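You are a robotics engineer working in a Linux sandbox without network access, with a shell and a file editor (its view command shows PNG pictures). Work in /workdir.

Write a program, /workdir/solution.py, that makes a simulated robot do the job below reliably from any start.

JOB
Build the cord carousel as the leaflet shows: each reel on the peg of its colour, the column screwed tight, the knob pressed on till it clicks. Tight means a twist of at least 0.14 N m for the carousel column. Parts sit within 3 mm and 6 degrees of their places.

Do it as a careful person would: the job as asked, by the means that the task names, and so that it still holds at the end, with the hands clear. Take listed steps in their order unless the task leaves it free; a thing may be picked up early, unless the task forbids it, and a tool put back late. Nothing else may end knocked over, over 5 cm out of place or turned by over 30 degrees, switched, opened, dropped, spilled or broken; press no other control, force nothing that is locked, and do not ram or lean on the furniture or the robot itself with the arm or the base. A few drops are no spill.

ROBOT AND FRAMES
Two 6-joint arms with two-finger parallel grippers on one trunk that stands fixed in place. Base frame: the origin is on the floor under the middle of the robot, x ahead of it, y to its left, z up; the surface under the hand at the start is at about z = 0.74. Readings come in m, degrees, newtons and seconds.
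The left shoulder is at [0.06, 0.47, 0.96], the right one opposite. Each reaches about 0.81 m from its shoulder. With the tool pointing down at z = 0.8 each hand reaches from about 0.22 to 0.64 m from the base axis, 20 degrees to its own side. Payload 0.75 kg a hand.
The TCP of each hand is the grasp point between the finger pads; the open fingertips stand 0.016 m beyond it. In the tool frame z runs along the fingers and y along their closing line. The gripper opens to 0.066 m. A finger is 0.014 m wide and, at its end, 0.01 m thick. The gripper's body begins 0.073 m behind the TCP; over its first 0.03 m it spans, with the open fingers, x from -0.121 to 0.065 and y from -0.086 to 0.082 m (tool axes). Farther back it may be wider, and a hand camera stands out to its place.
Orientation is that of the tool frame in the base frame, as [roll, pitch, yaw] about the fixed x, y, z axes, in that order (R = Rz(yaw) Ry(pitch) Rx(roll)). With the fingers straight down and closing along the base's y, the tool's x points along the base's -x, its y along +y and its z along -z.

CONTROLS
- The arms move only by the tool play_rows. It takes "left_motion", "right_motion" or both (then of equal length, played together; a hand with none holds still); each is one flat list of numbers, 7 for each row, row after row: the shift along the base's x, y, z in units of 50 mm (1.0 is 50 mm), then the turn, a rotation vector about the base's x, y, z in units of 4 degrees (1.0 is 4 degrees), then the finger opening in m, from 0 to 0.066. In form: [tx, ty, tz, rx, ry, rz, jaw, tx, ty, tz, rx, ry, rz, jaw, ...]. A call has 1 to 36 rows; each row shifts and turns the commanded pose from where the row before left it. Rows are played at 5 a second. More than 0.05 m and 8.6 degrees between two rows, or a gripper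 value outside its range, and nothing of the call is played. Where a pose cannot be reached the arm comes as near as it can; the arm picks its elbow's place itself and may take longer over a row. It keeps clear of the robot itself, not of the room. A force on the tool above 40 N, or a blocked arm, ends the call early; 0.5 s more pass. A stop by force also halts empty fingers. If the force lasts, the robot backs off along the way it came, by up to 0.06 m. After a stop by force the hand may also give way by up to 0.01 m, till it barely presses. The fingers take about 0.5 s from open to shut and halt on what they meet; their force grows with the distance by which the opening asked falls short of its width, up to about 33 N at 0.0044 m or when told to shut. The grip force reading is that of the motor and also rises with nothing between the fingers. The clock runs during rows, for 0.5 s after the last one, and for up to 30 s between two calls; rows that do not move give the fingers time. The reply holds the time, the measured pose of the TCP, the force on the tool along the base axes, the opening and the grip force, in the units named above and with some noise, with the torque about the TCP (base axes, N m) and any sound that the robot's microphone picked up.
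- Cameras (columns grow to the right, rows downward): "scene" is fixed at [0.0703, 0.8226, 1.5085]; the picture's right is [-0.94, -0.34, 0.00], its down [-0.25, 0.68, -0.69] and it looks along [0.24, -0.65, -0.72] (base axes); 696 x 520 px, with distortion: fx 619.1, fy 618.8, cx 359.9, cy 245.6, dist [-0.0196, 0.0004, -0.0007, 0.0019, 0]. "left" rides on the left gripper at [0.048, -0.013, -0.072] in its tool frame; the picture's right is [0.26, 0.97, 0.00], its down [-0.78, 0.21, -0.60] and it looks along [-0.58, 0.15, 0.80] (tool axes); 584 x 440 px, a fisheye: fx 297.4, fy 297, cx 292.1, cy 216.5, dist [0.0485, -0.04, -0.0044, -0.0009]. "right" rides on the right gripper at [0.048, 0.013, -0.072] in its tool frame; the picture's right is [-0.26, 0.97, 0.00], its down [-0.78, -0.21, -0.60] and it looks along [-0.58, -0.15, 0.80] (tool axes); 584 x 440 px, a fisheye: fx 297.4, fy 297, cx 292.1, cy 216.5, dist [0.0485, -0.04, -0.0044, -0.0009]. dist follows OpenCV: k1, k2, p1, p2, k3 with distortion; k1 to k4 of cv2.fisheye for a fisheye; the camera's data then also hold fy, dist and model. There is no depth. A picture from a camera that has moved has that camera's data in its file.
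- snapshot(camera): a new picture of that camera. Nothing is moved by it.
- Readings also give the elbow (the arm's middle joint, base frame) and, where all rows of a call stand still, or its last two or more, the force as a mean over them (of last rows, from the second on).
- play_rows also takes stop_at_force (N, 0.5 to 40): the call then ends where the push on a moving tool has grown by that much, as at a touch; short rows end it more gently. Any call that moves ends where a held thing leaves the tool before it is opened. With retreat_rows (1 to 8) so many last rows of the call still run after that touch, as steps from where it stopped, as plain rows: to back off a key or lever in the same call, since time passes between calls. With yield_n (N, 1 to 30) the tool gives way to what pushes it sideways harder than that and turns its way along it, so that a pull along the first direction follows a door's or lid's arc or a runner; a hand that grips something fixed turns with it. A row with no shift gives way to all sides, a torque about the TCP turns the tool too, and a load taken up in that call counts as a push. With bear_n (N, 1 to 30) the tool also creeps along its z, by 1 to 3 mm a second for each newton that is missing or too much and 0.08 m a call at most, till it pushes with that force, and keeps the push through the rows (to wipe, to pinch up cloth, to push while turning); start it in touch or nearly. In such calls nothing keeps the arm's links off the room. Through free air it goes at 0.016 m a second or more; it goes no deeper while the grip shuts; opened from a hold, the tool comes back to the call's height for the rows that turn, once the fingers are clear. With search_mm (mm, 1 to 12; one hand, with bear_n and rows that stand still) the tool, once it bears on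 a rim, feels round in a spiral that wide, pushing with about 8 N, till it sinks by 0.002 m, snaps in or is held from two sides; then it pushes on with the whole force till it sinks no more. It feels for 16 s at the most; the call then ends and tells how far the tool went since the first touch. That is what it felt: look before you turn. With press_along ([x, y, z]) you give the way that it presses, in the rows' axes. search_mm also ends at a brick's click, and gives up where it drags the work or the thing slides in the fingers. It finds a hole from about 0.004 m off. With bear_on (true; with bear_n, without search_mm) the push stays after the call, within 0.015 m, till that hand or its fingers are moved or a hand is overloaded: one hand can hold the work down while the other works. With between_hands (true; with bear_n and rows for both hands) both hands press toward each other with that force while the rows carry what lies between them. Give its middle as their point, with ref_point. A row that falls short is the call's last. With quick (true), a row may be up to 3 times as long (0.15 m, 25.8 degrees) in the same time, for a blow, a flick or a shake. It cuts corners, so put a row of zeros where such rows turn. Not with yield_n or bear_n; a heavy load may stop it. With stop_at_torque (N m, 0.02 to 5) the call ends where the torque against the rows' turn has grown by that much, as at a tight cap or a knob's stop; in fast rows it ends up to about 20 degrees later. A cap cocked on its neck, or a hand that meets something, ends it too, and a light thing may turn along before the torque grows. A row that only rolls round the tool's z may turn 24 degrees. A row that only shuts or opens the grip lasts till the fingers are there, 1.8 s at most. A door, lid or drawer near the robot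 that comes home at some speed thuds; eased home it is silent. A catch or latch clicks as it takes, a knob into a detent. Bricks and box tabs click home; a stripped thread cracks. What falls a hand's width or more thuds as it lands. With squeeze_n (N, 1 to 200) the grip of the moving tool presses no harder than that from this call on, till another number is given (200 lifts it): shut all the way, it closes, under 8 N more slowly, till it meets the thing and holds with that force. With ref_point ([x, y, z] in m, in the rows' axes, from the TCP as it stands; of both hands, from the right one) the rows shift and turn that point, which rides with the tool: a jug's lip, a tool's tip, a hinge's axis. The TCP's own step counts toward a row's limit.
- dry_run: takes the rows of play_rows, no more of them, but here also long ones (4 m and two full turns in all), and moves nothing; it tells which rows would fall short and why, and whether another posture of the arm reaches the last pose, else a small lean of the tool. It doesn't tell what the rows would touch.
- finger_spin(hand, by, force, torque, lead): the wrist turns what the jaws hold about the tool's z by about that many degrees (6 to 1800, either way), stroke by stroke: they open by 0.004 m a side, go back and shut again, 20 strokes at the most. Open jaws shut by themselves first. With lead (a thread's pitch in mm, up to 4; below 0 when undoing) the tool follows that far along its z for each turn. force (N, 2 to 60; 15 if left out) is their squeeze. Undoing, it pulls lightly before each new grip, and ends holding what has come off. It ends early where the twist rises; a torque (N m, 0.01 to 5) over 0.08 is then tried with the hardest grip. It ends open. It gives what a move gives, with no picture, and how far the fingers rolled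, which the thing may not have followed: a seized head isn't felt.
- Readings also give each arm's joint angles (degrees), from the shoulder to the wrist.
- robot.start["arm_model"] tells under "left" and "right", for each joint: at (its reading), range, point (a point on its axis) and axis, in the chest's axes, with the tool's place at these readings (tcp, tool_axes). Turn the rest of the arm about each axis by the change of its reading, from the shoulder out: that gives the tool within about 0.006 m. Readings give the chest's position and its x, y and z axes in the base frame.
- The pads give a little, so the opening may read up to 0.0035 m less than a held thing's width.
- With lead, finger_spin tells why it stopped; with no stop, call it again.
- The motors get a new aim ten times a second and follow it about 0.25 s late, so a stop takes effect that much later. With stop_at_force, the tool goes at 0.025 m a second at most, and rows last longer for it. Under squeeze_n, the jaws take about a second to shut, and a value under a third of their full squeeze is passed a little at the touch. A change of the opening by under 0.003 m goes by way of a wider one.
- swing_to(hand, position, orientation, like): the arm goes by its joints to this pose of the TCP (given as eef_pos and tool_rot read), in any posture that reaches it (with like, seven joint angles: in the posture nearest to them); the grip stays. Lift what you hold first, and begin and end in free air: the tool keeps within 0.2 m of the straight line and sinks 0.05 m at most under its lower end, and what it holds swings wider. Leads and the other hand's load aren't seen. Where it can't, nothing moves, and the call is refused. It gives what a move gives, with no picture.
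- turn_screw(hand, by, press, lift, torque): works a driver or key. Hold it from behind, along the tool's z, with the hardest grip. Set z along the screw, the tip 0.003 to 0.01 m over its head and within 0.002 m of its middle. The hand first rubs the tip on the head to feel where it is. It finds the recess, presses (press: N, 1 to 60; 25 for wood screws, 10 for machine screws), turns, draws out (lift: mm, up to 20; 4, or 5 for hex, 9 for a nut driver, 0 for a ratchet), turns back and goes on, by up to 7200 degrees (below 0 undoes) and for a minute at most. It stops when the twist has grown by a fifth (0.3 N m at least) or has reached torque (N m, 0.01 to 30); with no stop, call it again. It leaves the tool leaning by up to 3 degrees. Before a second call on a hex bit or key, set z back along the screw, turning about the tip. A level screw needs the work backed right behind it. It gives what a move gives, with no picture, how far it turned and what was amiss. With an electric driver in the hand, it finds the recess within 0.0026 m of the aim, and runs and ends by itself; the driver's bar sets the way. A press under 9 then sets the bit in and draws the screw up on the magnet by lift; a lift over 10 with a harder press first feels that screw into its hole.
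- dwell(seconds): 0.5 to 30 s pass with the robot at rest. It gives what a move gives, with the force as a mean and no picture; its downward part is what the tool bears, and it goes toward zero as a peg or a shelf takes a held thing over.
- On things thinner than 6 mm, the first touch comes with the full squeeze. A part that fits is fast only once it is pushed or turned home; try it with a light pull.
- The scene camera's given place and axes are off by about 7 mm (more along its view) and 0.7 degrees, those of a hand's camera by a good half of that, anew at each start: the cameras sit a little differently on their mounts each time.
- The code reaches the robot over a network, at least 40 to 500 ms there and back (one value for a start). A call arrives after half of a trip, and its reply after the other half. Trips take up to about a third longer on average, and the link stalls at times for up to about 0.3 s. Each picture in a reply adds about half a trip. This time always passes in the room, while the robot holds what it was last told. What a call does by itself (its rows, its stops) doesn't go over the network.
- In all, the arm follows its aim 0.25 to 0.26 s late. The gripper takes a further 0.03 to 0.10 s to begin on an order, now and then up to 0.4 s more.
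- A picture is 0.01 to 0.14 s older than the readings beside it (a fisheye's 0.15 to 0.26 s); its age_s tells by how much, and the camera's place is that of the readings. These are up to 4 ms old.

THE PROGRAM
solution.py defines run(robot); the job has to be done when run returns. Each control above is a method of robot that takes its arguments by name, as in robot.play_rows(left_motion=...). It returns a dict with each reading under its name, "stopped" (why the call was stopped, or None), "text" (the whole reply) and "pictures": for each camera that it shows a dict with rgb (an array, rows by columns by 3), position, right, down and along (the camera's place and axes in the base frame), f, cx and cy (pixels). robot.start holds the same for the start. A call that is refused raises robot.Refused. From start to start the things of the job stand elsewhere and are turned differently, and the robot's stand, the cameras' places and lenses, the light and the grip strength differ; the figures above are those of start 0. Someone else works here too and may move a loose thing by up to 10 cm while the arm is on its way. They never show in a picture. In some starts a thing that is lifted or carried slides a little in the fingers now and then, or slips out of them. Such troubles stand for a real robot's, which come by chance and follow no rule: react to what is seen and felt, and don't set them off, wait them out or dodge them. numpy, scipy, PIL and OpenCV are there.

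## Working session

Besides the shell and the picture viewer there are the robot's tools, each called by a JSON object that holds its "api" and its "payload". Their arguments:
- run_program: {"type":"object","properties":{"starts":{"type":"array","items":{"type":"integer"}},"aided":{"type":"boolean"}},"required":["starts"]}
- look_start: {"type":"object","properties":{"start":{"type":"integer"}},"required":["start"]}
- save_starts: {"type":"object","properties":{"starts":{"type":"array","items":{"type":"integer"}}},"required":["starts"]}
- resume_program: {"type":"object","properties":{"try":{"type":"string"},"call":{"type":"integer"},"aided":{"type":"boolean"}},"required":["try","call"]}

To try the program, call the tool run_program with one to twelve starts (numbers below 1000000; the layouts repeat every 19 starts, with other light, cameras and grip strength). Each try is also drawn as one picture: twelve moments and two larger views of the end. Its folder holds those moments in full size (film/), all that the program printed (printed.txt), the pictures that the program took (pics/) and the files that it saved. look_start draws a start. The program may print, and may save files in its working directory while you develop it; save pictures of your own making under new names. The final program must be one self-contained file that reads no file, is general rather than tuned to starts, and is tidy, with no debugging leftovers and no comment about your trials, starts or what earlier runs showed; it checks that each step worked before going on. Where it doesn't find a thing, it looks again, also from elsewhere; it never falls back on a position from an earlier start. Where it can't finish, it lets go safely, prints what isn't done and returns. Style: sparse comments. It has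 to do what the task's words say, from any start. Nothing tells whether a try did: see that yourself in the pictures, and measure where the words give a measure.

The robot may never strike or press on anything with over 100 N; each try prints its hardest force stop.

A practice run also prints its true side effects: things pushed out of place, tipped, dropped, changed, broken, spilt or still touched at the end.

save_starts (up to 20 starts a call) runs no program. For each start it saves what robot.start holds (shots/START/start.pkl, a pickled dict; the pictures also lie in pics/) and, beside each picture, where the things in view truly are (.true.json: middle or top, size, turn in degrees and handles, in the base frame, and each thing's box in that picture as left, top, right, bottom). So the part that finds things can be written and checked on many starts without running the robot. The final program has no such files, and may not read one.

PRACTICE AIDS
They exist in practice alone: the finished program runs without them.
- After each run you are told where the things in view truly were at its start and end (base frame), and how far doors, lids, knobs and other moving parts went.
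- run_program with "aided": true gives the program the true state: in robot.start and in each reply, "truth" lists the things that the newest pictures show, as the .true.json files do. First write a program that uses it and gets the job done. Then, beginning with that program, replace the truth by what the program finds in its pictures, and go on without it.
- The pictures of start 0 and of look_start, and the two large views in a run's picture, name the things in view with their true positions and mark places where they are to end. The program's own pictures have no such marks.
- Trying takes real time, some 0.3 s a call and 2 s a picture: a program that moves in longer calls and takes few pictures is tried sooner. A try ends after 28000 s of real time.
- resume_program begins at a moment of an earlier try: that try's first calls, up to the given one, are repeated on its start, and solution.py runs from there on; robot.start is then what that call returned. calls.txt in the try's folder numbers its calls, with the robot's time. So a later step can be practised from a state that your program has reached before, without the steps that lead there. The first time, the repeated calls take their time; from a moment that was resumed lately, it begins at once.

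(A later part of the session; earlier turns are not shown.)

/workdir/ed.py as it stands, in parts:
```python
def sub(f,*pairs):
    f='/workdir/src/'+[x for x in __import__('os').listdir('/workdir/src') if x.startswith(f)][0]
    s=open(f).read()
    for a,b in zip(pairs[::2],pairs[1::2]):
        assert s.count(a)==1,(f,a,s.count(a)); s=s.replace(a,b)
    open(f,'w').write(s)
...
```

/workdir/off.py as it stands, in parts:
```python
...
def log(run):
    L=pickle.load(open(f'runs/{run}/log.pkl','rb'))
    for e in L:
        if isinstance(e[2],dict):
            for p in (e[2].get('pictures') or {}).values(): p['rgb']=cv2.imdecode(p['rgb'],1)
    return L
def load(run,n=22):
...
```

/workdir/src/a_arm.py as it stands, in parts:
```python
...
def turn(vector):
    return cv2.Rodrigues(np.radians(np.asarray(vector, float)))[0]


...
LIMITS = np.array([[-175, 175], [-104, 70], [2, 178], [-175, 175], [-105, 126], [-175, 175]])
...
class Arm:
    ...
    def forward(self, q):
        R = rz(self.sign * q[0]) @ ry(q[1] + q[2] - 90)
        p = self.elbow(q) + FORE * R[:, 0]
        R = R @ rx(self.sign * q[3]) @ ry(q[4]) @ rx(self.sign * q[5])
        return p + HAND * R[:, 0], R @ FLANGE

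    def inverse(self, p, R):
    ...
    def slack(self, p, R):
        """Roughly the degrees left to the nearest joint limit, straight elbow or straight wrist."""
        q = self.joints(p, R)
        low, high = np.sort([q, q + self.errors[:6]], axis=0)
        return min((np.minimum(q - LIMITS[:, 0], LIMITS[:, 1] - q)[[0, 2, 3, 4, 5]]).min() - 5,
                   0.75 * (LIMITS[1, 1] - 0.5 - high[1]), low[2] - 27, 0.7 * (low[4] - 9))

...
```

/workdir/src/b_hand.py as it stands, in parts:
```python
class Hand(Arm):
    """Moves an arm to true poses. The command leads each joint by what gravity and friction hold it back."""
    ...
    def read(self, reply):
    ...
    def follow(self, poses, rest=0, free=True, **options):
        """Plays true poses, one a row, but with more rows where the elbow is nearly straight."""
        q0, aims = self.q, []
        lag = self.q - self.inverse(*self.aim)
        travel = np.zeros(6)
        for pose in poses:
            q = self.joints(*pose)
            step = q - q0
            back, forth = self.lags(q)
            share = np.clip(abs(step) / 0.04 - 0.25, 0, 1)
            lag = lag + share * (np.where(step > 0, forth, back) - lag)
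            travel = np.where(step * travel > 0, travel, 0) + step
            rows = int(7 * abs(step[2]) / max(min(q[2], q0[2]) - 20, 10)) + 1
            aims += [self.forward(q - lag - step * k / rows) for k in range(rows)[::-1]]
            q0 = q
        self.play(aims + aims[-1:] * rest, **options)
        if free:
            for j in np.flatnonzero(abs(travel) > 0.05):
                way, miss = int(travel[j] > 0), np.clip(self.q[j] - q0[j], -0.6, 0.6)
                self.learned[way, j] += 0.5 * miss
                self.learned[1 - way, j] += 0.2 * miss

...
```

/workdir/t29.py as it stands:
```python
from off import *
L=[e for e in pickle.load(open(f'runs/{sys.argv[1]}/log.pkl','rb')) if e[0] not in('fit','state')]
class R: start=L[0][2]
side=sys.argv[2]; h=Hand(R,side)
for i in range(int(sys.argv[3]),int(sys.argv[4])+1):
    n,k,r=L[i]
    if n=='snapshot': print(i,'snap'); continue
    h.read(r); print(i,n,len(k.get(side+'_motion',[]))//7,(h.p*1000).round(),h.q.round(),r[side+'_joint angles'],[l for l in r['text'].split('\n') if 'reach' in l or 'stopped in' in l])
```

```bash
cd /workdir; export OMP_NUM_THREADS=1; python t29.py 034_start6 right 58 72 | cut -c1-260; echo; python t29.py 034_start6 right 118 136 | cut -c1-260; sed -n 1,200p runs/034_start6/notes.txt | cut -c1-170 | head -70
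```

```text
58 snap
59 play_rows 0 [ 298. -500. 1000.] [ -7. -21. 123.   0.  78.  -0.] [-7.3, -21.4, 0.0, 123.1, 0.0, 78.2, -0.2] []
60 play_rows 0 [ 298. -500. 1000.] [ -7. -21. 123.   0.  78.  -0.] [-7.3, -21.4, 0.0, 123.2, 0.0, 78.2, -0.2] []
61 snap
62 play_rows 0 [ 298. -500. 1000.] [ -7. -21. 123.   0.  78.  -0.] [-7.3, -21.4, 0.0, 123.2, 0.0, 78.2, -0.2] []
63 play_rows 0 [ 298. -500. 1000.] [ -7. -21. 123.   0.  78.  -0.] [-7.3, -21.4, 0.0, 123.2, 0.0, 78.2, -0.2] []
64 play_rows 0 [ 298. -500. 1000.] [ -7. -21. 123.   0.  78.  -0.] [-7.3, -21.4, 0.0, 123.2, 0.0, 78.2, -0.2] []
65 play_rows 0 [ 298. -500. 1000.] [ -7. -21. 123.   0.  78.  -0.] [-7.3, -21.4, 0.0, 123.2, 0.0, 78.2, -0.2] []
66 snap
67 play_rows 0 [ 298. -500. 1000.] [ -7. -21. 123.   0.  78.  -0.] [-7.3, -21.4, 0.0, 123.2, 0.0, 78.2, -0.2] ["left hand out of reach, approached as far as the arm can: row 6 (row 6: the arm can't take that pose from this posture; short by 0.009 m and 4.0 deg
68 swing_to 0 [ 298. -500. 1000.] [ -7. -21. 123.   0.  78.  -0.] [-7.3, -21.4, 0.0, 123.2, 0.0, 78.2, -0.2] []
69 play_rows 0 [ 298. -500. 1000.] [ -7. -21. 123.   0.  78.  -0.] [-7.3, -21.4, 0.0, 123.2, 0.0, 78.2, -0.2] []
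70 snap
71 play_rows 0 [ 298. -500. 1000.] [ -7. -21. 123.   0.  78.  -0.] [-7.3, -21.4, 0.0, 123.2, 0.0, 78.2, -0.2] []
72 snap

118 play_rows 0 [ 298. -500. 1000.] [ -7. -21. 123.   0.  78.  -0.] [-7.3, -21.5, 0.0, 123.1, 0.0, 78.2, -0.3] []
119 snap
120 play_rows 0 [ 298. -500. 1000.] [ -7. -21. 123.   0.  78.  -0.] [-7.3, -21.5, 0.0, 123.1, 0.0, 78.2, -0.3] []
121 snap
122 play_rows 0 [ 298. -500. 1000.] [ -7. -21. 123.   0.  78.  -0.] [-7.3, -21.5, 0.0, 123.1, 0.0, 78.2, -0.3] []
123 play_rows 0 [ 298. -500. 1000.] [ -7. -21. 123.   0.  78.  -0.] [-7.3, -21.5, 0.0, 123.2, 0.0, 78.2, -0.3] []
124 play_rows 0 [ 298. -500. 1000.] [ -7. -21. 123.   0.  78.  -0.] [-7.3, -21.5, 0.0, 123.2, 0.0, 78.2, -0.3] []
125 play_rows 0 [ 298. -500. 1000.] [ -7. -21. 123.   0.  78.  -0.] [-7.3, -21.5, 0.0, 123.2, 0.0, 78.2, -0.3] []
126 snap
127 play_rows 0 [ 298. -500. 1000.] [ -7. -21. 123.   0.  78.  -0.] [-7.3, -21.5, 0.0, 123.2, 0.0, 78.2, -0.3] ['left hand out of reach, approached as far as the arm can: row 9 (row 9: joint 4 at its end (1 is at the shoulder); short by 0.001 m and 5.0 degrees
128 swing_to 0 [ 298. -500. 1000.] [ -7. -21. 123.   0.  78.  -0.] [-7.3, -21.5, 0.0, 123.2, 0.0, 78.2, -0.3] []
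129 play_rows 0 [ 298. -500. 1000.] [ -7. -21. 123.   0.  78.  -0.] [-7.3, -21.5, 0.0, 123.2, 0.0, 78.2, -0.3] ['left hand out of reach, approached as far as the arm can: row 7 (row 7: joint 4, 6 at its end (1 is at the shoulder); short by 0.001 m and 4.0 degr
130 swing_to 0 [ 298. -500. 1000.] [ -7. -21. 123.   0.  78.  -0.] [-7.3, -21.5, 0.0, 123.2, 0.0, 78.2, -0.3] []
131 play_rows 0 [ 298. -500. 1000.] [ -7. -21. 123.   0.  78.  -0.] [-7.3, -21.5, 0.0, 123.2, 0.0, 78.2, -0.3] ['left hand out of reach, approached as far as the arm can: row 2 (row 2: joint 4 at its end (1 is at the shoulder); short by 0.009 m and 5.0 degrees
132 swing_to 0 [ 298. -500. 1000.] [ -7. -21. 123.   0.  78.  -0.] [-7.3, -21.5, 0.0, 123.2, 0.0, 78.2, -0.3] []
133 play_rows 0 [ 298. -500. 1000.] [ -7. -21. 123.   0.  78.  -0.] [-7.3, -21.5, 0.0, 123.2, 0.0, 78.2, -0.3] ['left hand out of reach, approached as far as the arm can: row 2 (row 2: joint 4 at its end (1 is at the shoulder); short by 0.01 m and 5.0 degrees)
134 swing_to 0 [ 298. -500. 1000.] [ -7. -21. 123.   0.  78.  -0.] [-7.3, -21.5, 0.0, 123.2, 0.0, 78.2, -0.3] []
135 play_rows 0 [ 298. -500. 1000.] [ -7. -21. 123.   0.  78.  -0.] [-7.3, -21.5, 0.0, 123.1, 0.0, 78.2, -0.3] ['left hand out of reach, approached as far as the arm can: row 3 (row 3: joint 4, 6 at its end (1 is at the shoulder); short by 0.002 m and 5.0 degr
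136 swing_to 0 [ 298. -500. 1000.] [ -7. -21. 123.   0.  78.  -0.] [-7.3, -21.5, 0.0, 123.1, 0.0, 78.2, -0.3] []
49 89 survey yellow:290,342 orange:404,219 green:313,184 pink:379,-266 purple:305,439 teal:404,378 black:370,-365 white:264,8 red:392,-113 blue:262,-261 foot:411,48 small
51 126 sight p23 column [-0.5  0.4  0. ] [0. 0. 0.] (0.7, 103.0)
53 128 sight p24 column [0.1 0.2 0. ] [0. 0. 0.] (0.76, 104.0)
53 128 grasp left [ 2.8 -2.8  7.5]
56 132 shut left 10.6
58 134 inspect p25 column [ 0.7  0.9 -0.3] [0.2 0.5 0.1] (0.65, 0.65)
58 134 lay column left [522.3 252.1 757. ] 180/6
61 147 inspect p26 column [-0.2  0.5  0.6] [-0.2 -0.3 -0.1] (0.64, 0.57)
63 150 set left [1.4 0.1 1.1]
66 153 sight p27 column [ 2.6  0.4 -4.9] [ 2.5  5.2 -0.1] (0.66, 123.0)
66 153 drop column 1 0 5.3 left 0.03
67 156 ! play_rows None left hand out of reach, approached as far as the arm can: row 6 (row 6: the arm can't take that pose from this posture; short by 0.009 m and 4.0 d
68 157 setback the left arm was held up: out of reach
68 157 relay column 9.8 [336. 272. 740.] [] left -42
70 161 sight p28 column [ 0.3  0.2 -0.2] [0.  0.  0.1] (0.65, 141.0)
72 163 sight p29 column [-0.   0.3  0.2] [0.1 0.2 0.2] (0.69, 97.0)
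72 163 grasp left [-1.3 -2.2 -2. ]
74 166 shut left 10.0
76 168 inspect p30 column [ 0.5  2.  -0.3] [-0.4 -0.5 -0.4] (0.56, 0.51, 0.53, 0.22, 0.29, 0.35, 0.25, 0.36, 0.07)
78 176 inspect p31 column [0.2 0.4 0. ] [0.  0.3 0. ] (0.64, 0.6)
80 178 set left [-0.4 -0.4  0.2]
83 182 sight p32 column [ 0.6 -0.2  0. ] [0. 0. 0.] (0.66, 94.0)
85 190 sight p33 knob [-0.8  0.3  0. ] [0. 0. 0.] (0.81, 64.0)
87 193 sight p34 knob [1.1 0.3 0. ] [0. 0. 0.] (0.7, 86.0)
87 193 grasp left [-1.3 -0.6  0.4]
88 195 shut left 32.1
90 196 inspect p35 knob [ 2.3 -0.1 -1.5] [0.  0.6 0. ] (0.79, 0.75)
90 196 lay knob left [540.2 143.9 755.6] 140/6
92 206 inspect p36 knob [ 0.8  0.3 -0.2] [0.2 0.1 0.2] (0.69, 0.58)
94 209 set left [ 1.1 -0.2  1.9]
95 210 set left [ 2.8 -1.2  2. ]
96 211 set left [ 3.6 -1.9  2.1]
100 216 sight p37 knob [-1.8 -1.6 -0.2] [1.1 0.4 2.6] (0.79, 85.0)
100 216 drop knob 1 0 0.7 left 0.05
102 222 sight p38 knob [ 0.2 -1.  -0.8] [0.6 0.2 0.4] (0.82, 82.0)
104 224 sight p39 knob [-0.2 -0.2  0.5] [-0.6 -0.2 -0.2] (0.81, 115.0)
104 224 grasp left [ 0.4 -0.3  0.8]
105 226 shut left 41.3
107 228 inspect p40 knob [ 0.1 -1.2 -0.2] [-0.  -0.7 -0. ] (0.79, 0.75)
107 228 lay knob left [534.7 226.4 755.6] 180/6
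109 234 inspect p41 knob [-0.8 -0.2 -0. ] [-0.  -0.6 -0. ] (0.73, 0.68)
111 236 set left [ 1.5 -0.2  2.3]
112 238 set left [ 1.8 -0.3  2.2]
113 239 set left [ 2.4 -0.8  2.2]
117 243 sight p42 knob [ 0.7  1.  -0.6] [0.8 1.5 0.7] (0.81, 82.0)
117 243 drop knob 0 1 inf None None
117 243 relay knob 13.1 [480. 200. 740.] [] left -42
119 267 sight p43 knob [-0.6  0.7 -0.1] [-0.6 -1.3 -0.4] (0.72, 88.0)
121 269 sight p44 knob [ 0.   0.2 -1. ] [0.6 1.3 0.5] (0.77, 86.0)
121 269 grasp left [0.  2.7 1.4]
124 274 shut left 32.7
126 275 inspect p45 knob [-7.5  6.3  3.9] [  0.5 -10.4   0.5] (0.04, 0.1, -0.04, 0.11, 0.03, 0.06, 0.08, 0.09, 0.09)
127 279 ! play_rows None left hand out of reach, approached as far as the arm can: row 9 (row 9: joint 4 at its end (1 is at the shoulder); short by 0.001 m and 5.0 degre
128 280 setback the left arm was held up: out of reach
128 280 lay knob left [487.5 216.4 755.6] 140/6
129 302 ! play_rows None left hand out of reach, approached as far as the arm can: row 7 (row 7: joint 4, 6 at its end (1 is at the shoulder); short by 0.001 m and 4.0 de
130 303 setback the left arm was held up: out of reach
130 303 lay knob left [552.5 208.1 755.6] 180/7
131 322 ! play_rows None left hand out of reach, approached as far as the arm can: row 2 (row 2: joint 4 at its end (1 is at the shoulder); short by 0.009 m and 5.0 degre
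132 323 setback the left arm was held up: out of reach
132 323 lay knob left [552.5 208.1 755.6] 180/7
133 343 ! play_rows None left hand out of reach, approached as far as the arm can: row 2 (row 2: joint 4 at its end (1 is at the shoulder); short by 0.01 m and 5.0 degree
134 344 setback the left arm was held up: out of reach
134 344 lay knob left [487.5 216.4 755.6] 140/6
135 364 ! play_rows None left hand out of reach, approached as far as the arm can: row 3 (row 3: joint 4, 6 at its end (1 is at the shoulder); short by 0.002 m and 5.0 de
136 365 setback the left arm was held up: out of reach
136 365 lay knob left [505.2 198.3 755.6] 140/6
137 386 ! play_rows None left hand out of reach, approached as far as the arm can: row 1 (row 1: joint 4, 6 at its end (1 is at the shoulder); short by 0.004 m and 2.0 de
138 387 setback the left arm was held up: out of reach
138 387 lay knob left [534.7 226.4 755.6] 180/6
```

```bash
cd /workdir; export OMP_NUM_THREADS=1; cat > t30.py <<'EOF'
from off import *
L=[e for e in pickle.load(open(f'runs/{sys.argv[1]}/log.pkl','rb')) if e[0] not in('fit','state')]
class R: start=L[0][2]
side=sys.argv[2]; h=Hand(R,side)
for i in map(int,sys.argv[3:]):
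    j=i-1
    while L[j][0]=='snapshot': j-=1
    h.read(L[j][2]); p,Rm=h.forward(h.q)
    n,k,r=L[i]; print(i,n,L[j][2][side+'_joint angles'])
    for row in np.reshape(k[side+'_motion'],(-1,7)):
        p=p+row[:3]*.05; Rm=turn(row[3:6]*4)@Rm; print('   ',(p*1000).round(),h.inverse(p,Rm).round())
    print(r[side+'_joint angles']); print(r['text'][:900])
EOF
python t30.py 034_start6 left 67 127; python - <<'EOF'
import pickle
L=pickle.load(open('/workdir/runs/034_start6/log.pkl','rb'))
print(L[0][2]['arm_model']['left'])
EOF
```

```text
67 play_rows [29.6, 20.6, 0.0, 139.8, -165.5, 27.8, 159.2]
    [424. 290. 803.] [  30.   20.  140. -165.   27.  159.]
    [424. 290. 803.] [  30.   20.  140. -165.   27.  159.]
    [433. 288. 807.] [  29.   19.  137. -164.   22.  157.]
    [439. 286. 808.] [  28.   19.  134. -159.   14.  151.]
    [443. 283. 802.] [  28.   20.  129. -136.    6.  129.]
    [454. 280. 803.] [ 27.  21. 124. -32.   6.  24.]
    [464. 278. 804.] [ 27.  23. 117.  -9.  16.   1.]
    [473. 275. 804.] [ 26.  25. 109.  -3.  28.  -5.]
    [482. 272. 804.] [ 25.  29. 101.  -1.  39.  -7.]
    [490. 269. 804.] [25. 34. 92.  0. 50. -8.]
    [495. 268. 804.] [25. 36. 87.  1. 56. -8.]
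    [499. 266. 804.] [24. 39. 82.  1. 61. -9.]
    [503. 265. 804.] [24. 41. 78.  2. 66. -9.]
    [506. 264. 804.] [24. 44. 73.  2. 71. -9.]
    [509. 262. 804.] [24. 46. 68.  2. 76. -9.]
    [512. 261. 804.] [24. 49. 63.  2. 81. -9.]
    [515. 260. 804.] [24. 51. 59.  2. 85. -8.]
    [517. 259. 804.] [24. 54. 55.  3. 89. -8.]
    [519. 258. 804.] [24. 56. 51.  3. 91. -8.]
    [520. 258. 804.] [24. 57. 48.  3. 94. -8.]
    [520. 258. 804.] [24. 57. 48.  3. 94. -8.]
    [520. 258. 804.] [24. 57. 48.  3. 94. -8.]
[27.8, 19.0, 0.0, 129.4, -124.8, 4.5, 117.3]
t: 156.4
left_eef_pos: [0.4405, 0.2837, 0.8042]
left_tool_rot: [171.2, 33.4, 143.1]
left_wrist_force: [-4.6, 1.7, 2.4]
left_ft_torque: [-0.04, 0.09, -0.09]
left_opening: 0.0485
left_grasp_force: 0.1
left_joint angles: [27.8, 19.0, 0.0, 129.4, -124.8, 4.5, 117.3]
left_elbow: [0.1951, 0.398, 1.2244]
left hand out of reach, approached as far as the arm can: row 6 (row 6: the arm can't take that pose from this posture; short by 0.009 m and 4.0 degrees)
right_eef_pos: [0.2981, -0.5004, 1.0003]
right_tool_rot: [-180.0, 0.2, 172.9]
right_wrist_force: [-0.2, -0.9, -0.1]
right_ft_torque: [0.01, 0.04, 0.02]
right_opening: 0.0661
right_grasp_force: 0.1
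right_joint angles: [-7.3, -21.4, 0.0, 123.2, 0.0, 78.2, -0.2]
right_elbow: [0.005, -0.4636, 1.2633]
left joints allow a turn about the tool's z of: [300.0, -70.0]
chest position: [-0.0001, -0.0001, 0.9601]
chest axes: [[1.0, 0.0, 0.0], [0.0, 1.0, 0.
127 play_rows [24.4, 30.6, 0.0, 118.1, 165.3, 11.9, -158.5]
    [511. 254. 786.] [  26.   31.  115. -168.    6. -179.]
    [510. 253. 786.] [  27.   30.  113. -104.    2.  118.]
    [511. 251. 788.] [ 27.  30. 111. -32.   6.  48.]
    [503. 253. 767.] [ 28.  33. 108. -18.  13.  36.]
    [502. 251. 767.] [ 28.  34. 104. -12.  21.  33.]
    [501. 249. 768.] [28. 35. 99. -9. 29. 32.]
    [500. 247. 768.] [28. 37. 94. -6. 37. 31.]
    [502. 253. 769.] [27. 39. 89. -4. 46. 31.]
    [501. 250. 769.] [27. 42. 83. -1. 54. 32.]
    [500. 247. 769.] [26. 45. 77.  2. 63. 32.]
    [498. 244. 770.] [26. 49. 70.  4. 71. 33.]
    [496. 242. 770.] [25. 53. 63.  7. 79. 35.]
    [495. 240. 770.] [24. 55. 60.  8. 83. 36.]
    [494. 239. 770.] [24. 57. 56. 10. 87. 36.]
    [494. 237. 770.] [24. 59. 53. 11. 91. 37.]
    [493. 236. 770.] [23. 61. 49. 13. 94. 38.]
    [492. 234. 770.] [23. 63. 46. 15. 98. 40.]
    [491. 233. 770.] [ 22.  66.  42.  16. 101.  41.]
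    [490. 231. 770.] [ 22.  68.  38.  18. 105.  42.]
    [489. 230. 770.] [ 22.  70.  34.  20. 108.  44.]
    [489. 229. 770.] [ 21.  72.  32.  21. 110.  45.]
    [488. 228. 770.] [ 21.  74.  29.  23. 112.  46.]
    [487. 227. 770.] [ 21.  76.  25.  24. 114.  47.]
    [487. 227. 770.] [ 21.  77.  23.  25. 116.  48.]
    [487. 226. 770.] [ 21.  79.  21.  26. 117.  49.]
    [487. 225. 770.] [ 21.  80.  17.  27. 119.  50.]
    [486. 225. 770.] [ 20.  84.  11.  29. 122.  53.]
    [486. 225. 770.] [ 20.  84.  11.  29. 123.  53.]
    [486. 224. 770.] [ 20.  84.  11.  30. 123.  53.]
    [486. 224. 770.] [ 20.  84.  11.  31. 123.  54.]
    [485. 223. 770.] [ 20.  84.  11.  31. 123.  54.]
    [485. 223. 770.] [ 20.  84.  11.  32. 124.  55.]
    [485. 223. 770.] [ 20.  85.  11.  33. 124.  55.]
    [485. 222. 770.] [ 20.  85.  11.  33. 124.  55.]
    [485. 222. 770.] [ 20.  85.  11.  34. 124.  56.]
    [485. 221. 770.] [ 20.  85.  11.  34. 124.  56.]
[27.4, 38.3, 0.0, 89.3, 175.4, -46.6, -148.5]
t: 278.8
left_eef_pos: [0.5014, 0.2543, 0.7773]
left_tool_rot: [179.9, 6.8, -178.8]
left_wrist_force: [-9.7, 5.9, 2.2]
left_ft_torque: [-0.05, -0.18, -0.1]
left_opening: 0.0323
left_grasp_force: 32.8
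left_joint angles: [27.4, 38.3, 0.0, 89.3, 175.4, -46.6, -148.5]
left_elbow: [0.2667, 0.3625, 1.1602]
left hand out of reach, approached as far as the arm can: row 9 (row 9: joint 4 at its end (1 is at the shoulder); short by 0.001 m and 5.0 degrees)
right_eef_pos: [0.2981, -0.5004, 1.0004]
right_tool_rot: [-180.0, 0.2, 172.9]
right_wrist_force: [-0.5, 0.3, 0.6]
right_ft_torque: [-0.05, -0.04, -0.02]
right_opening: 0.0661
right_grasp_force: 0.0
right_joint angles: [-7.3, -21.5, 0.0, 123.2, 0.0, 78.2, -0.3]
right_elbow: [0.005, -0.4636, 1.2633]
left joints allow a turn about the tool's z of: [20.0, -320.0]
chest position: [-0.0001, 0.0001, 0.96]
chest axes: [[1.0, 0.0, 0.0], [0.0, 1.0, 0.0], 
{'at': [24.46, -0.14, 0.0, 91.6, -0.14, 89.4, 24.33], 'range': [[-175.0, 175.0], [-104.0, 70.0], [0.0, 0.0], [2.0, 178.0], [-175.0, 175.0], [-105.0, 126.0], [-175.0, 175.0]], 'point': [[0.06, 0.47, -0.048], [0.06, 0.47, 0.0], [0.06, 0.47, 0.0], [0.1136, 0.4456, 0.3001], [0.2955, 0.3629, 0.295], [0.3865, 0.3215, 0.2925], [0.3852, 0.3224, 0.1877]], 'axis': [[0.0, 0.0, -1.0], [0.4141, 0.9103, 0.0], [0.0, 0.0, 0.0], [0.4141, 0.9103, 0.0], [-0.91, 0.4139, 0.0256], [0.4141, 0.9102, 0.0025], [0.0128, -0.0085, 0.9999]], 'slides': [False, False, False, False, False, False, False], 'tcp': [0.3841, 0.3232, 0.0927], 'tool_axes': [[-0.9999, 0.0014, 0.012], [0.0015, 1.0, 0.0085], [-0.012, 0.0085, -0.9999]]}
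```

```bash
cd /workdir; export OMP_NUM_THREADS=1; cat > t31.py <<'EOF'
import pickle,glob,numpy as np
for f in sorted(glob.glob('runs/02[2589]_*/log.pkl')+glob.glob('runs/03*/log.pkl')):
    try: L=[e for e in pickle.load(open(f,'rb')) if e[0] in('play_rows','swing_to')]
    except Exception as e: continue
    Q=np.array([e[2][s+'_joint angles'] for e in L for s in('left','right')])
    x=Q[:,5]*np.cos(np.radians(Q[:,4]))
    print(f.split('/')[1],round(x.min()),round(abs(Q[:,4]).max()),round(Q[:,5].min()),end=' | ')
EOF
python t31.py; echo; cat t25.py; cat t21.py; grep -c . m1.txt m2.txt
```

```text
029_start165 9 68 22 | 032_start206 16 42 20 | 033_start1 29 38 30 | 033_start12 21 43 28 | 033_start15 6 75 22 | 033_start6 22 40 28 | 034_start12 -19 146 16 | 034_start15 -23 150 18 | 034_start6 -33 175 -70 | 
__name__='x'; exec(open('t23.py').read())
def grip(h,j,**k):
    h.jaw=h.opening=min(j,OPEN); h.heard='snap'
    if j==0:
        q=min([p for p in J[0].parts if not p.fitted],key=lambda p:norm((p.middle()-h.p)[:2])); h.opening=h.width-.0015
Hand.grip=grip
n0=off.note
C=pickle.load(open(f'cases{sys.argv[1]}.pkl','rb')); idx=[i for i,c in enumerate(C) if c['part']['astray']][int(sys.argv[2])::int(sys.argv[3])] if len(sys.argv)<5 else map(int,sys.argv[4:])
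for i in idx:
    c=C[i]; j,part=job_of(c); O=[]; t=time.time(); head=f"{i} s{c['s']} {part} {(part.middle()[:2]*1000).round()} rel {((part.middle()-j.top.p)[:2]*1000).round()} {round(bearing(part.R[:,2]))} {j.top.kind}{len(j.top.loaded)}"
    for h in j.hands: p=np.array(PARK[h.side]); h.p,h.R=p,tool(h.heading(p),0)
    try: j.persist(lambda:True)
    except Trouble as e: O.append('TROUBLE '+str(e))
    print(head,round(time.time()-t),*O,flush=True)
# offline dry run of the planner: parts are teleported, ways are only computed
from off import *
import off
from lay import truth
class R0:
    start={f'{s}_{k}':v for s,y in (('left',.5),('right',-.5)) for k,v in (('eef_pos',[.3,y,1.]),('tool_rot',[180,0,180]),('opening',.066))}
def note(w,*a):
    if w=='setback': O.append('SETBACK '+a[0])
    if w=='plan': O.append((a[0].split()[0][:3])+':'+(f'{a[1][1][0]}{a[1][2]}' if a[1] else '-')+(f'({a[1][0]})' if a[1] and a[1][0]>6 else ''))
    if w=='relay': O.append(f'[{a[0].split()[0][:3]} {a[1]:.0f} {a[4].side[0]}{a[5]}'+(f' B{len(a[3])}' if a[3] else '')+']')
    if w=='lay': O.append(f'<lay {a[1].side[0]} w{a[1].width*1000:.0f} {a[3]}>')
    if w=='strokes': O.append(f'S:{a[0].side[0]}{a[1]}/{a[2]:.0f}')
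off.note=note
def follow(h,poses,**k):
    h.p,h.R=poses[-1]; h.opening=max(h.jaw,h.width if h.held else 0)
    if h.held: h.held.p,h.held.R=h.p+h.R@h.hold[0],h.R@h.hold[1]
    return True
def grip(h,j,**k):
    h.jaw=h.opening=min(j,OPEN); h.heard='snap'
    if j==0:
        q=min([p for p in J[0].parts if not p.fitted],key=lambda p:norm((p.p-h.p)[:2])); h.opening=h.width-.0015
J=[0]; Hand.resync=lambda h:setattr(h,'heard','snap')
Hand.follow=follow; Hand.grip=grip; Job.look=Job.inspect=lambda *a:None; Job.sight=Job.review=lambda *a:True
def screw(j):
    h,t,a,b=j.strokes(np.r_[j.top.p[:2],TABLE+.11]); note('strokes',h,t,a-b); return True
Job.screw=screw
for s in ([int(a) for a in sys.argv[2:]] or range(19))[int(sys.argv[1])::2]:
    rng=np.random.default_rng(s+int(os.environ.get('SEED',0))); J[0]=j=Job(R0); O=[]; t=time.time()
    for h in j.hands: h.reply={h.side+'_wrist_force':[0,0,0]}; h.errors[:6]=rng.normal(size=6)*[1,1,1.5,2,2,2]
    j.parts=P=[Part(NAME[t['name']],t['centre'][:2]+[TABLE],rz(t['yaw']-90)) for t in truth(s) if t['name'] in NAME]
    for p,c in zip([p for p in P if p.kind=='reel'],TIERS['large']+TIERS['small']): p.colour=str(c)
    for p in P: p.pegs=list(TIERS.get(p.kind,()))
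    j.top=j.the('foot'); j.top.fitted=True; j.wall=max(p.p[0]+p.radius for p in P)+.025
    j.ground=cv2.convexHull(np.float32([(p.p+p.radius*rz(a)[:,0])[:2] for p in P for a in range(0,360,20)]))
    try: j.build()
    except Trouble as e: O.append('TROUBLE '+str(e))
    print(s,round(time.time()-t),*O,flush=True)
m1.txt:92
m2.txt:69
```

```bash
cd /workdir; export OMP_NUM_THREADS=1; pkill -f t25.py; sleep 1; pkill -f t25.py; cp m1.txt m1b.txt; cp m2.txt m2b.txt; grep -c . m1a.txt m2a.txt; grep -c TROUBLE m1a.txt m2a.txt; cat m1b.txt m2b.txt | awk '{print}' | cut -c1-150 | head -60; cat t23.py; cat t28.py
```

```text
m1a.txt:62
m2a.txt:81
m1a.txt:3
m2a.txt:5
7 s0 red reel [216.  -8.] rel [-170. -126.] -151 large0 47 <lay r w49 -40/7> [red 17 r-42]
16 s0 orange reel [324. 247.] rel [-62. 129.] -15 large1 5 [ora 16 l47]
27 s0 pink reel [284. -23.] rel [-102. -141.] -30 large3 15 <lay r w49 180/6> [pin 12 r-42]
35 s0 pink reel [253. -13.] rel [-133. -131.] 0 large3 32 <lay r w49 180/7> [pin 16 r-42]
40 s0 white reel [353. 421.] rel [-33. 303.] -27 large4 13 [whi 12 l-42]
46 s0 green reel [229.  -3.] rel [-157. -121.] 153 large5 11 <lay l w49 180/6> [gre 11 l-42]
55 s0 column [598. 196.] rel [212.  78.] 140 large5 6 [col 10 l-42]
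64 s0 green reel [237. -42.] rel [-149. -160.] -176 small0 14 <lay r w49 180/6> [gre 12 r-42]
70 s0 teal reel [380. 504.] rel [ -6. 386.] 101 small1 5 [tea 12 l-42]
78 s0 purple reel [286. 307.] rel [-100.  189.] 62 small3 8 [pur 12 l-42]
82 s0 purple reel [237. 303.] rel [-149.  185.] 79 small3 11 [pur 17 l-42]
89 s0 black reel [356. -65.] rel [ -30. -183.] -156 small4 13 [bla 12 r-42]
95 s0 knob [571.  81.] rel [185. -37.] 155 small5 2 TROUBLE there is no way to move the knob
108 s2 orange reel [249. 245.] rel [-50. 276.] 132 large1 9 [ora 12 l52]
115 s2 yellow reel [350. 444.] rel [ 51. 475.] 42 large2 20 [yel 11 l-42]
123 s2 pink reel [ 203. -134.] rel [ -96. -103.] 54 large3 15 TROUBLE there is no way to move the pink reel
129 s2 white reel [469.  31.] rel [170.  62.] 109 large4 5 [whi 11 l-42]
140 s2 column [ 456. -153.] rel [ 157. -122.] -47 large5 11 [col 11 r42]
150 s2 teal reel [426. 323.] rel [127. 354.] -54 small1 22 [tea 11 l-42]
160 s2 blue reel [611. -55.] rel [312. -24.] 151 small2 5 <lay r w49 180/6> [blu 10 r-42]
165 s2 purple reel [369. 135.] rel [ 70. 166.] -85 small3 5 [pur 11 l-42]
174 s2 knob [320. 107.] rel [ 21. 138.] 115 small5 5 [kno 9 l-34]
179 s2 knob [236.  81.] rel [-63. 112.] 55 small5 2 TROUBLE there is no way to move the knob
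196 s4 orange reel [384. 317.] rel [ 22. 283.] 41 large1 4 <lay l w49 180/7> [ora 14 l-42]
204 s4 pink reel [ 447. -308.] rel [  85. -342.] 105 large3 12 [pin 12 r-42]
209 s4 pink reel [ 475. -371.] rel [ 113. -405.] -34 large3 8 [pin 13 r52]
216 s4 column [327. 305.] rel [-35. 271.] 90 large5 3 [col 10 l-42]
222 s4 column [339. 201.] rel [-23. 167.] 164 large5 6 <lay l w32 180/6> [col 10 l-42]
232 s4 green reel [235. 186.] rel [-127.  152.] -121 small0 14 [gre 16 l52]
241 s4 blue reel [ 422. -236.] rel [  60. -270.] 130 small2 29 [blu 12 r-42]
248 s4 purple reel [323. 182.] rel [-39. 148.] 141 small3 11 [pur 14 l-42]
254 s4 black reel [204. -16.] rel [-158.  -50.] 121 small4 3 TROUBLE there is no way to move the black reel
261 s4 knob [586.  95.] rel [224.  61.] 70 small5 8 <lay l w45 180/6> [kno 11 l-42]
275 s6 red reel [ 332. -114.] rel [ -78. -164.] 67 large0 8 [red 12 r-42]
284 s6 yellow reel [324. 348.] rel [-86. 298.] 42 large2 2 [yel 15 l-42]
289 s6 pink reel [ 403. -141.] rel [  -7. -191.] -66 large3 12 [pin 13 r-42]
293 s6 pink reel [ 300. -310.] rel [-110. -360.] -129 large3 14 [pin 17 r-42]
303 s6 column [316. 277.] rel [-94. 227.] 51 large5 9 <lay l w32 0/5> [col 13 l52]
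309 s6 column [258. 254.] rel [-152.  204.] -148 large5 3 <lay l w32 180/6> [col 11 l-42]
315 s6 green reel [339. 207.] rel [-71. 157.] 108 small0 5 [gre 11 l-42]
328 s6 blue reel [ 231. -146.] rel [-179. -196.] 6 small2 29 [blu 12 r47]
337 s6 purple reel [383. 242.] rel [-27. 192.] 155 small3 13 [pur 11 l-42]
342 s6 black reel [ 359. -336.] rel [ -51. -386.] 21 small4 49 [bla 11 r47]
348 s6 knob [502. 184.] rel [ 92. 134.] -176 small5 15 <lay l w33 180/6> [kno 11 l-42]
362 s8 orange reel [274. 173.] rel [-86. 121.] 162 foot0 9 [ora 13 l52]
370 s8 red reel [ 246. -148.] rel [-114. -200.] -65 large0 9 [red 15 r47]
377 s8 orange reel [427. 215.] rel [ 67. 163.] 177 large1 5 [ora 12 l52]
389 s8 pink reel [ 268. -152.] rel [ -92. -204.] 64 large3 17 <lay r w49 0/6> [pin 16 r52]
394 s8 white reel [406. 250.] rel [ 46. 198.] -169 large4 18 [whi 11 l47]
400 s8 column [620.   9.] rel [260. -43.] 121 large5 12 [kno 5 l23] [col 10 l-42]
407 s8 green reel [ 296. -100.] rel [ -64. -152.] 166 small0 13 <lay r w49 180/6> [gre 13 r-42]
411 s8 teal reel [405. 312.] rel [ 45. 260.] -70 small1 17 [tea 11 l-42]
416 s8 blue reel [ 402. -141.] rel [  42. -193.] 100 small2 8 [blu 13 r-42]
421 s8 purple reel [234. 256.] rel [-126.  204.] -5 small3 24 [pur 13 l47]
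428 s8 black reel [ 385. -285.] rel [  25. -337.] -153 small4 47 [bla 12 r47]
433 s8 knob [514.  57.] rel [154.   5.] -69 small5 2 TROUBLE there is no way to move the knob
445 s10 red reel [ 402. -237.] rel [  42. -287.] -127 large0 4 [red 12 r-42]
456 s10 yellow reel [289. 418.] rel [-71. 368.] -92 large2 2 [yel 12 l-42]
461 s10 yellow reel [239. 427.] rel [-121.  377.] 28 large2 7 [yel 12 l47]
469 s10 white reel [218. 189.] rel [-142.  139.] 17 large4 15 [whi 16 l52]
# offline: which dropped parts can no hand get at, with only the fitted parts in the way
exec(open('t21.py').read().split("for s in ([int")[0])
def mk(d):
    q=Part(d['kind'],d['p']); q.__dict__.update(d); return q
def job_of(c):
    J[0]=j=Job(R0)
    for h,e in zip(j.hands,c['errors']): h.errors=e; h.reply={h.side+'_wrist_force':[0,0,0]}
    j.parts=[mk(d) for d in c['parts']]; j.top=j.parts[c['top']]; part=mk(c['part']); j.parts.append(part)
    j.wall,j.ground,j.steps=c['wall'],c['ground'],list(c['steps']); return j,part
def takeable(j,part,scene):
    room=Room(scene,j.wall,TABLE if part.lean()>3 else part.p[2]+GRIPS[part.kind][1]-.0005,part)
    if any(best_stance(h,part,[grasp(part,a,t) for a in h.heading(part.p)+np.arange(-180,180,12)],room,WIDE,.05) for t in TILTS for h in j.hands): return 1
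    if part.lean()>45:
        lying=part.R[:,2]
        grips = [grasp(part, heading, tilt) for heading in range(0, 360, 12) for tilt in (-90, -75, -60, 60, 75, 90)]
        if part.kind == "reel":
            turns = [tool(bearing(lying) + side, tilt) for side in (-90, 90) for tilt in range(-30, 46, 15)]
            turns = [swing(R[:, 1], lying * np.sign(R[:, 1] @ lying)) @ R for R in turns]
            grips += [(part.middle() - 0.019 * R[:, 2], R) for R in turns]
        now=Room(scene,j.wall)
        if any(best_stance(h,part,grips,now,WIDE,.05) for h in j.hands): return 2
    return 0
if __name__=='__main__':
    C=pickle.load(open(f'cases{sys.argv[1]}.pkl','rb')); bad=[]
    for i,c in enumerate(C):
        j,part=job_of(c); ok=takeable(j,part,[q for q in j.parts if q.fitted or q is part])
        if not ok:
            bad.append(c); print(i,c['s'],part,part.astray,(part.middle()[:2]*1000).round(),'rel',((part.middle()-j.top.p)[:2]*1000).round(),round(bearing(part.R[:,2])),j.top.kind,len(j.top.loaded),flush=True)
    print(len(bad),'of',len(C)); pickle.dump(bad,open(f'bad{sys.argv[1]}.pkl','wb'))
exec(open('t25.py').read().split("n0=off.note")[0])
C=pickle.load(open(f'cases{sys.argv[1]}.pkl','rb'))
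for i in map(int,sys.argv[2:]):
    c=C[i]; j,part=job_of(c); O=[]
    for h in j.hands: p=np.array(PARK[h.side]); h.p,h.R=p,tool(h.heading(p),0)
    j.tidy(None); print(O,part.p,part.R[:,2])
    W=j.ways(part,j.others())
    for h in W: print(h.side,{t:(round(c,1),round(np.degrees(np.arccos(-s[1][2,2]))),round(h.beyond(*s))) for t,(c,s) in W[h].items()})
    print(j.detour(part,j.onward(part),j.coming()))
    sp=[(p,b) for _,p,b in j.spots(part,j.others(part)+j.coming())]; print(len(sp))
    for p,b in sp[::len(sp)//25]:
        there=part.placed(p); w=j.ways(there,j.others(part)+j.coming()+[there]); print((p*1000).round(),len(b),{h.side:list(w[h]) for h in w})
```

```bash
cd /workdir; export OMP_NUM_THREADS=1; cat ed.py; python - <<'EOF'
from ed import *
sub('a', '''0.75 * (LIMITS[1, 1] - 0.5 - high[1]), low[2] - 27, 0.7 * (low[4] - 9))''',
'''0.75 * (LIMITS[1, 1] - 0.5 - high[1]), low[2] - 27, 0.7 * (low[4] - 9),
                   low[4] * np.cos(np.radians(q[3])) - 2)''')
EOF
grep -n "np.cos(np.radians(q\[3\]))" src/a_arm.py; cat off.py
```

```text
def sub(f,*pairs):
    f='/workdir/src/'+[x for x in __import__('os').listdir('/workdir/src') if x.startswith(f)][0]
    s=open(f).read()
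    for a,b in zip(pairs[::2],pairs[1::2]):
        assert s.count(a)==1,(f,a,s.count(a)); s=s.replace(a,b)
    open(f,'w').write(s)
def between(f,a,b,new):
    f='/workdir/src/'+[x for x in __import__('os').listdir('/workdir/src') if x.startswith(f)][0]
    s=open(f).read(); assert s.count(a)==1,a; i=s.index(a); j=s.index(b,i+1) if b else len(s); open(f,'w').write(s[:i]+new+s[j:])
135:                   low[4] * np.cos(np.radians(q[3])) - 2)
import pickle,glob,sys,time,os
for f in sorted(glob.glob('src/*.py')): exec(compile(open(f).read(),f,'exec'))
from mont import mont,plot
np.set_printoptions(precision=2,suppress=True,linewidth=200)
NAME={'carousel foot':'foot','thrust ring':'ring','large turntable':'large','small turntable':'small','satin cord reel':'reel','carousel column':'column','carousel knob':'knob'}
def log(run):
    L=pickle.load(open(f'runs/{run}/log.pkl','rb'))
    for e in L:
        if isinstance(e[2],dict):
            for p in (e[2].get('pictures') or {}).values(): p['rgb']=cv2.imdecode(p['rgb'],1)
    return L
def load(run,n=22):
    L=log(run)
    class R: start=L[0][2]
    H={s:Hand(R,s) for s in ('left','right')}; V=[]; T={}
    for name,k,r in L:
        if not isinstance(r,dict): continue
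        for t in r.get('truth',[]): T[(t['name'],tuple(t['centre']))]=t
        if name=='snapshot':
            V.append(View(H[k['camera']],r['pictures'][k['camera']]))
            if len(V)==n: break
        elif 'left_opening' in r:
            for h in H.values(): h.read(r)
    return list(H.values()),V,[Part(NAME[t['name']],t['centre'][:2]+[t['foot_top_z'][0]],rz(t['yaw']-90)) for t in T.values() if t["name"] in NAME]
def draw(v,parts,scene=None,sc=1):
    im=cv2.resize(v.image[:,:,::-1].astype(np.uint8),None,fx=sc,fy=sc,interpolation=cv2.INTER_CUBIC)
    for u in v.outline(parts,scene or parts)[1]: cv2.circle(im,tuple(np.round(((u+.5)*sc-.5)*16).astype(int)),8*sc,(0,255,0),-1,cv2.LINE_AA,4)
    cv2.drawContours(im,cv2.findContours(cv2.resize(v.clear.astype(np.uint8),None,fx=sc,fy=sc),1,1)[0],-1,(255,0,255))
    return im
RUNS=sorted(os.path.basename(f) for f in glob.glob('runs/00[67]*'))
def loadcal(run):
    H,V,T=load(run); E,S,F=pickle.load(open(f'runs/{run}/cal.pkl','rb'))
    for h,e in zip(H,E): h.errors=e
    for v,f in zip(V,F): v.fix=f; v.place(); v.mask()
    return H,V,[Part(*s) for s in S]
```

```bash
cd /workdir; export OMP_NUM_THREADS=1; python - <<'EOF'
from ed import *
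sub('a', '''0.75 * (LIMITS[1, 1] - 0.5 - high[1]), low[2] - 27, 0.7 * (low[4] - 9),
                   low[4] * np.cos(np.radians(q[3])) - 2)''',
'''0.75 * (LIMITS[1, 1] - 0.5 - high[1]), low[2] - 27, 0.7 * (low[4] * np.cos(np.radians(q[3])) - 7))''')
sub('b','''            rows = int(7 * abs(step[2]) / max(min(q[2], q0[2]) - 20, 10)) + 1
''','''            rows = int(max(7 * abs(step[2]) / max(min(q[2], q0[2]) - 20, 10), abs(step[3]) / 15)) + 1
''','more rows where the elbow is nearly straight','more rows where elbow or wrist is nearly straight')
EOF
(python t25.py 0 1 4 > m1.txt 2>&1 &) ; (python t25.py 1 1 4 > m2.txt 2>&1 &); sleep 570; cut -c1-140 m1.txt
```

```text
7 s0 red reel [216.  -8.] rel [-170. -126.] -151 large0 27 <lay r w49 -40/8> [red 18 r-42]
16 s0 orange reel [324. 247.] rel [-62. 129.] -15 large1 7 [ora 17 l47]
27 s0 pink reel [284. -23.] rel [-102. -141.] -30 large3 80 <lay r w49 0/4> [pin 16 r52]
35 s0 pink reel [253. -13.] rel [-133. -131.] 0 large3 84 <lay r w49 0/4> [pin 16 r52]
40 s0 white reel [353. 421.] rel [-33. 303.] -27 large4 7 [whi 12 l47]
46 s0 green reel [229.  -3.] rel [-157. -121.] 153 large5 16 <lay l w49 -40/8> [gre 13 l-42]
55 s0 column [598. 196.] rel [212.  78.] 140 large5 16 TROUBLE there is no way to move the column
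64 s0 green reel [237. -42.] rel [-149. -160.] -176 small0 102 <lay r w49 -40/8> [gre 14 r-42]
70 s0 teal reel [380. 504.] rel [ -6. 386.] 101 small1 4 [tea 12 l-42]
78 s0 purple reel [286. 307.] rel [-100.  189.] 62 small3 4 [pur 12 l-42]
82 s0 purple reel [237. 303.] rel [-149.  185.] 79 small3 3 [pur 17 l-42]
89 s0 black reel [356. -65.] rel [ -30. -183.] -156 small4 32 <lay r w49 -40/8> [bla 13 r52]
95 s0 knob [571.  81.] rel [185. -37.] 155 small5 1 TROUBLE there is no way to move the knob
108 s2 orange reel [249. 245.] rel [-50. 276.] 132 large1 9 [ora 12 l47]
115 s2 yellow reel [350. 444.] rel [ 51. 475.] 42 large2 14 [yel 12 l47]
123 s2 pink reel [ 203. -134.] rel [ -96. -103.] 54 large3 14 TROUBLE there is no way to move the pink reel
129 s2 white reel [469.  31.] rel [170.  62.] 109 large4 26 <lay l w49 -40/8> [whi 16 l-42]
140 s2 column [ 456. -153.] rel [ 157. -122.] -47 large5 12 [col 11 r42]
150 s2 teal reel [426. 323.] rel [127. 354.] -54 small1 12 [tea 12 l47]
160 s2 blue reel [611. -55.] rel [312. -24.] 151 small2 40 <lay r w49 0/5> [blu 13 r52]
165 s2 purple reel [369. 135.] rel [ 70. 166.] -85 small3 24 <lay l w49 0/5> [pur 14 l52]
174 s2 knob [320. 107.] rel [ 21. 138.] 115 small5 19 <lay l w33 -40/8> [kno 13 l-42]
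179 s2 knob [236.  81.] rel [-63. 112.] 55 small5 3 TROUBLE there is no way to move the knob
```

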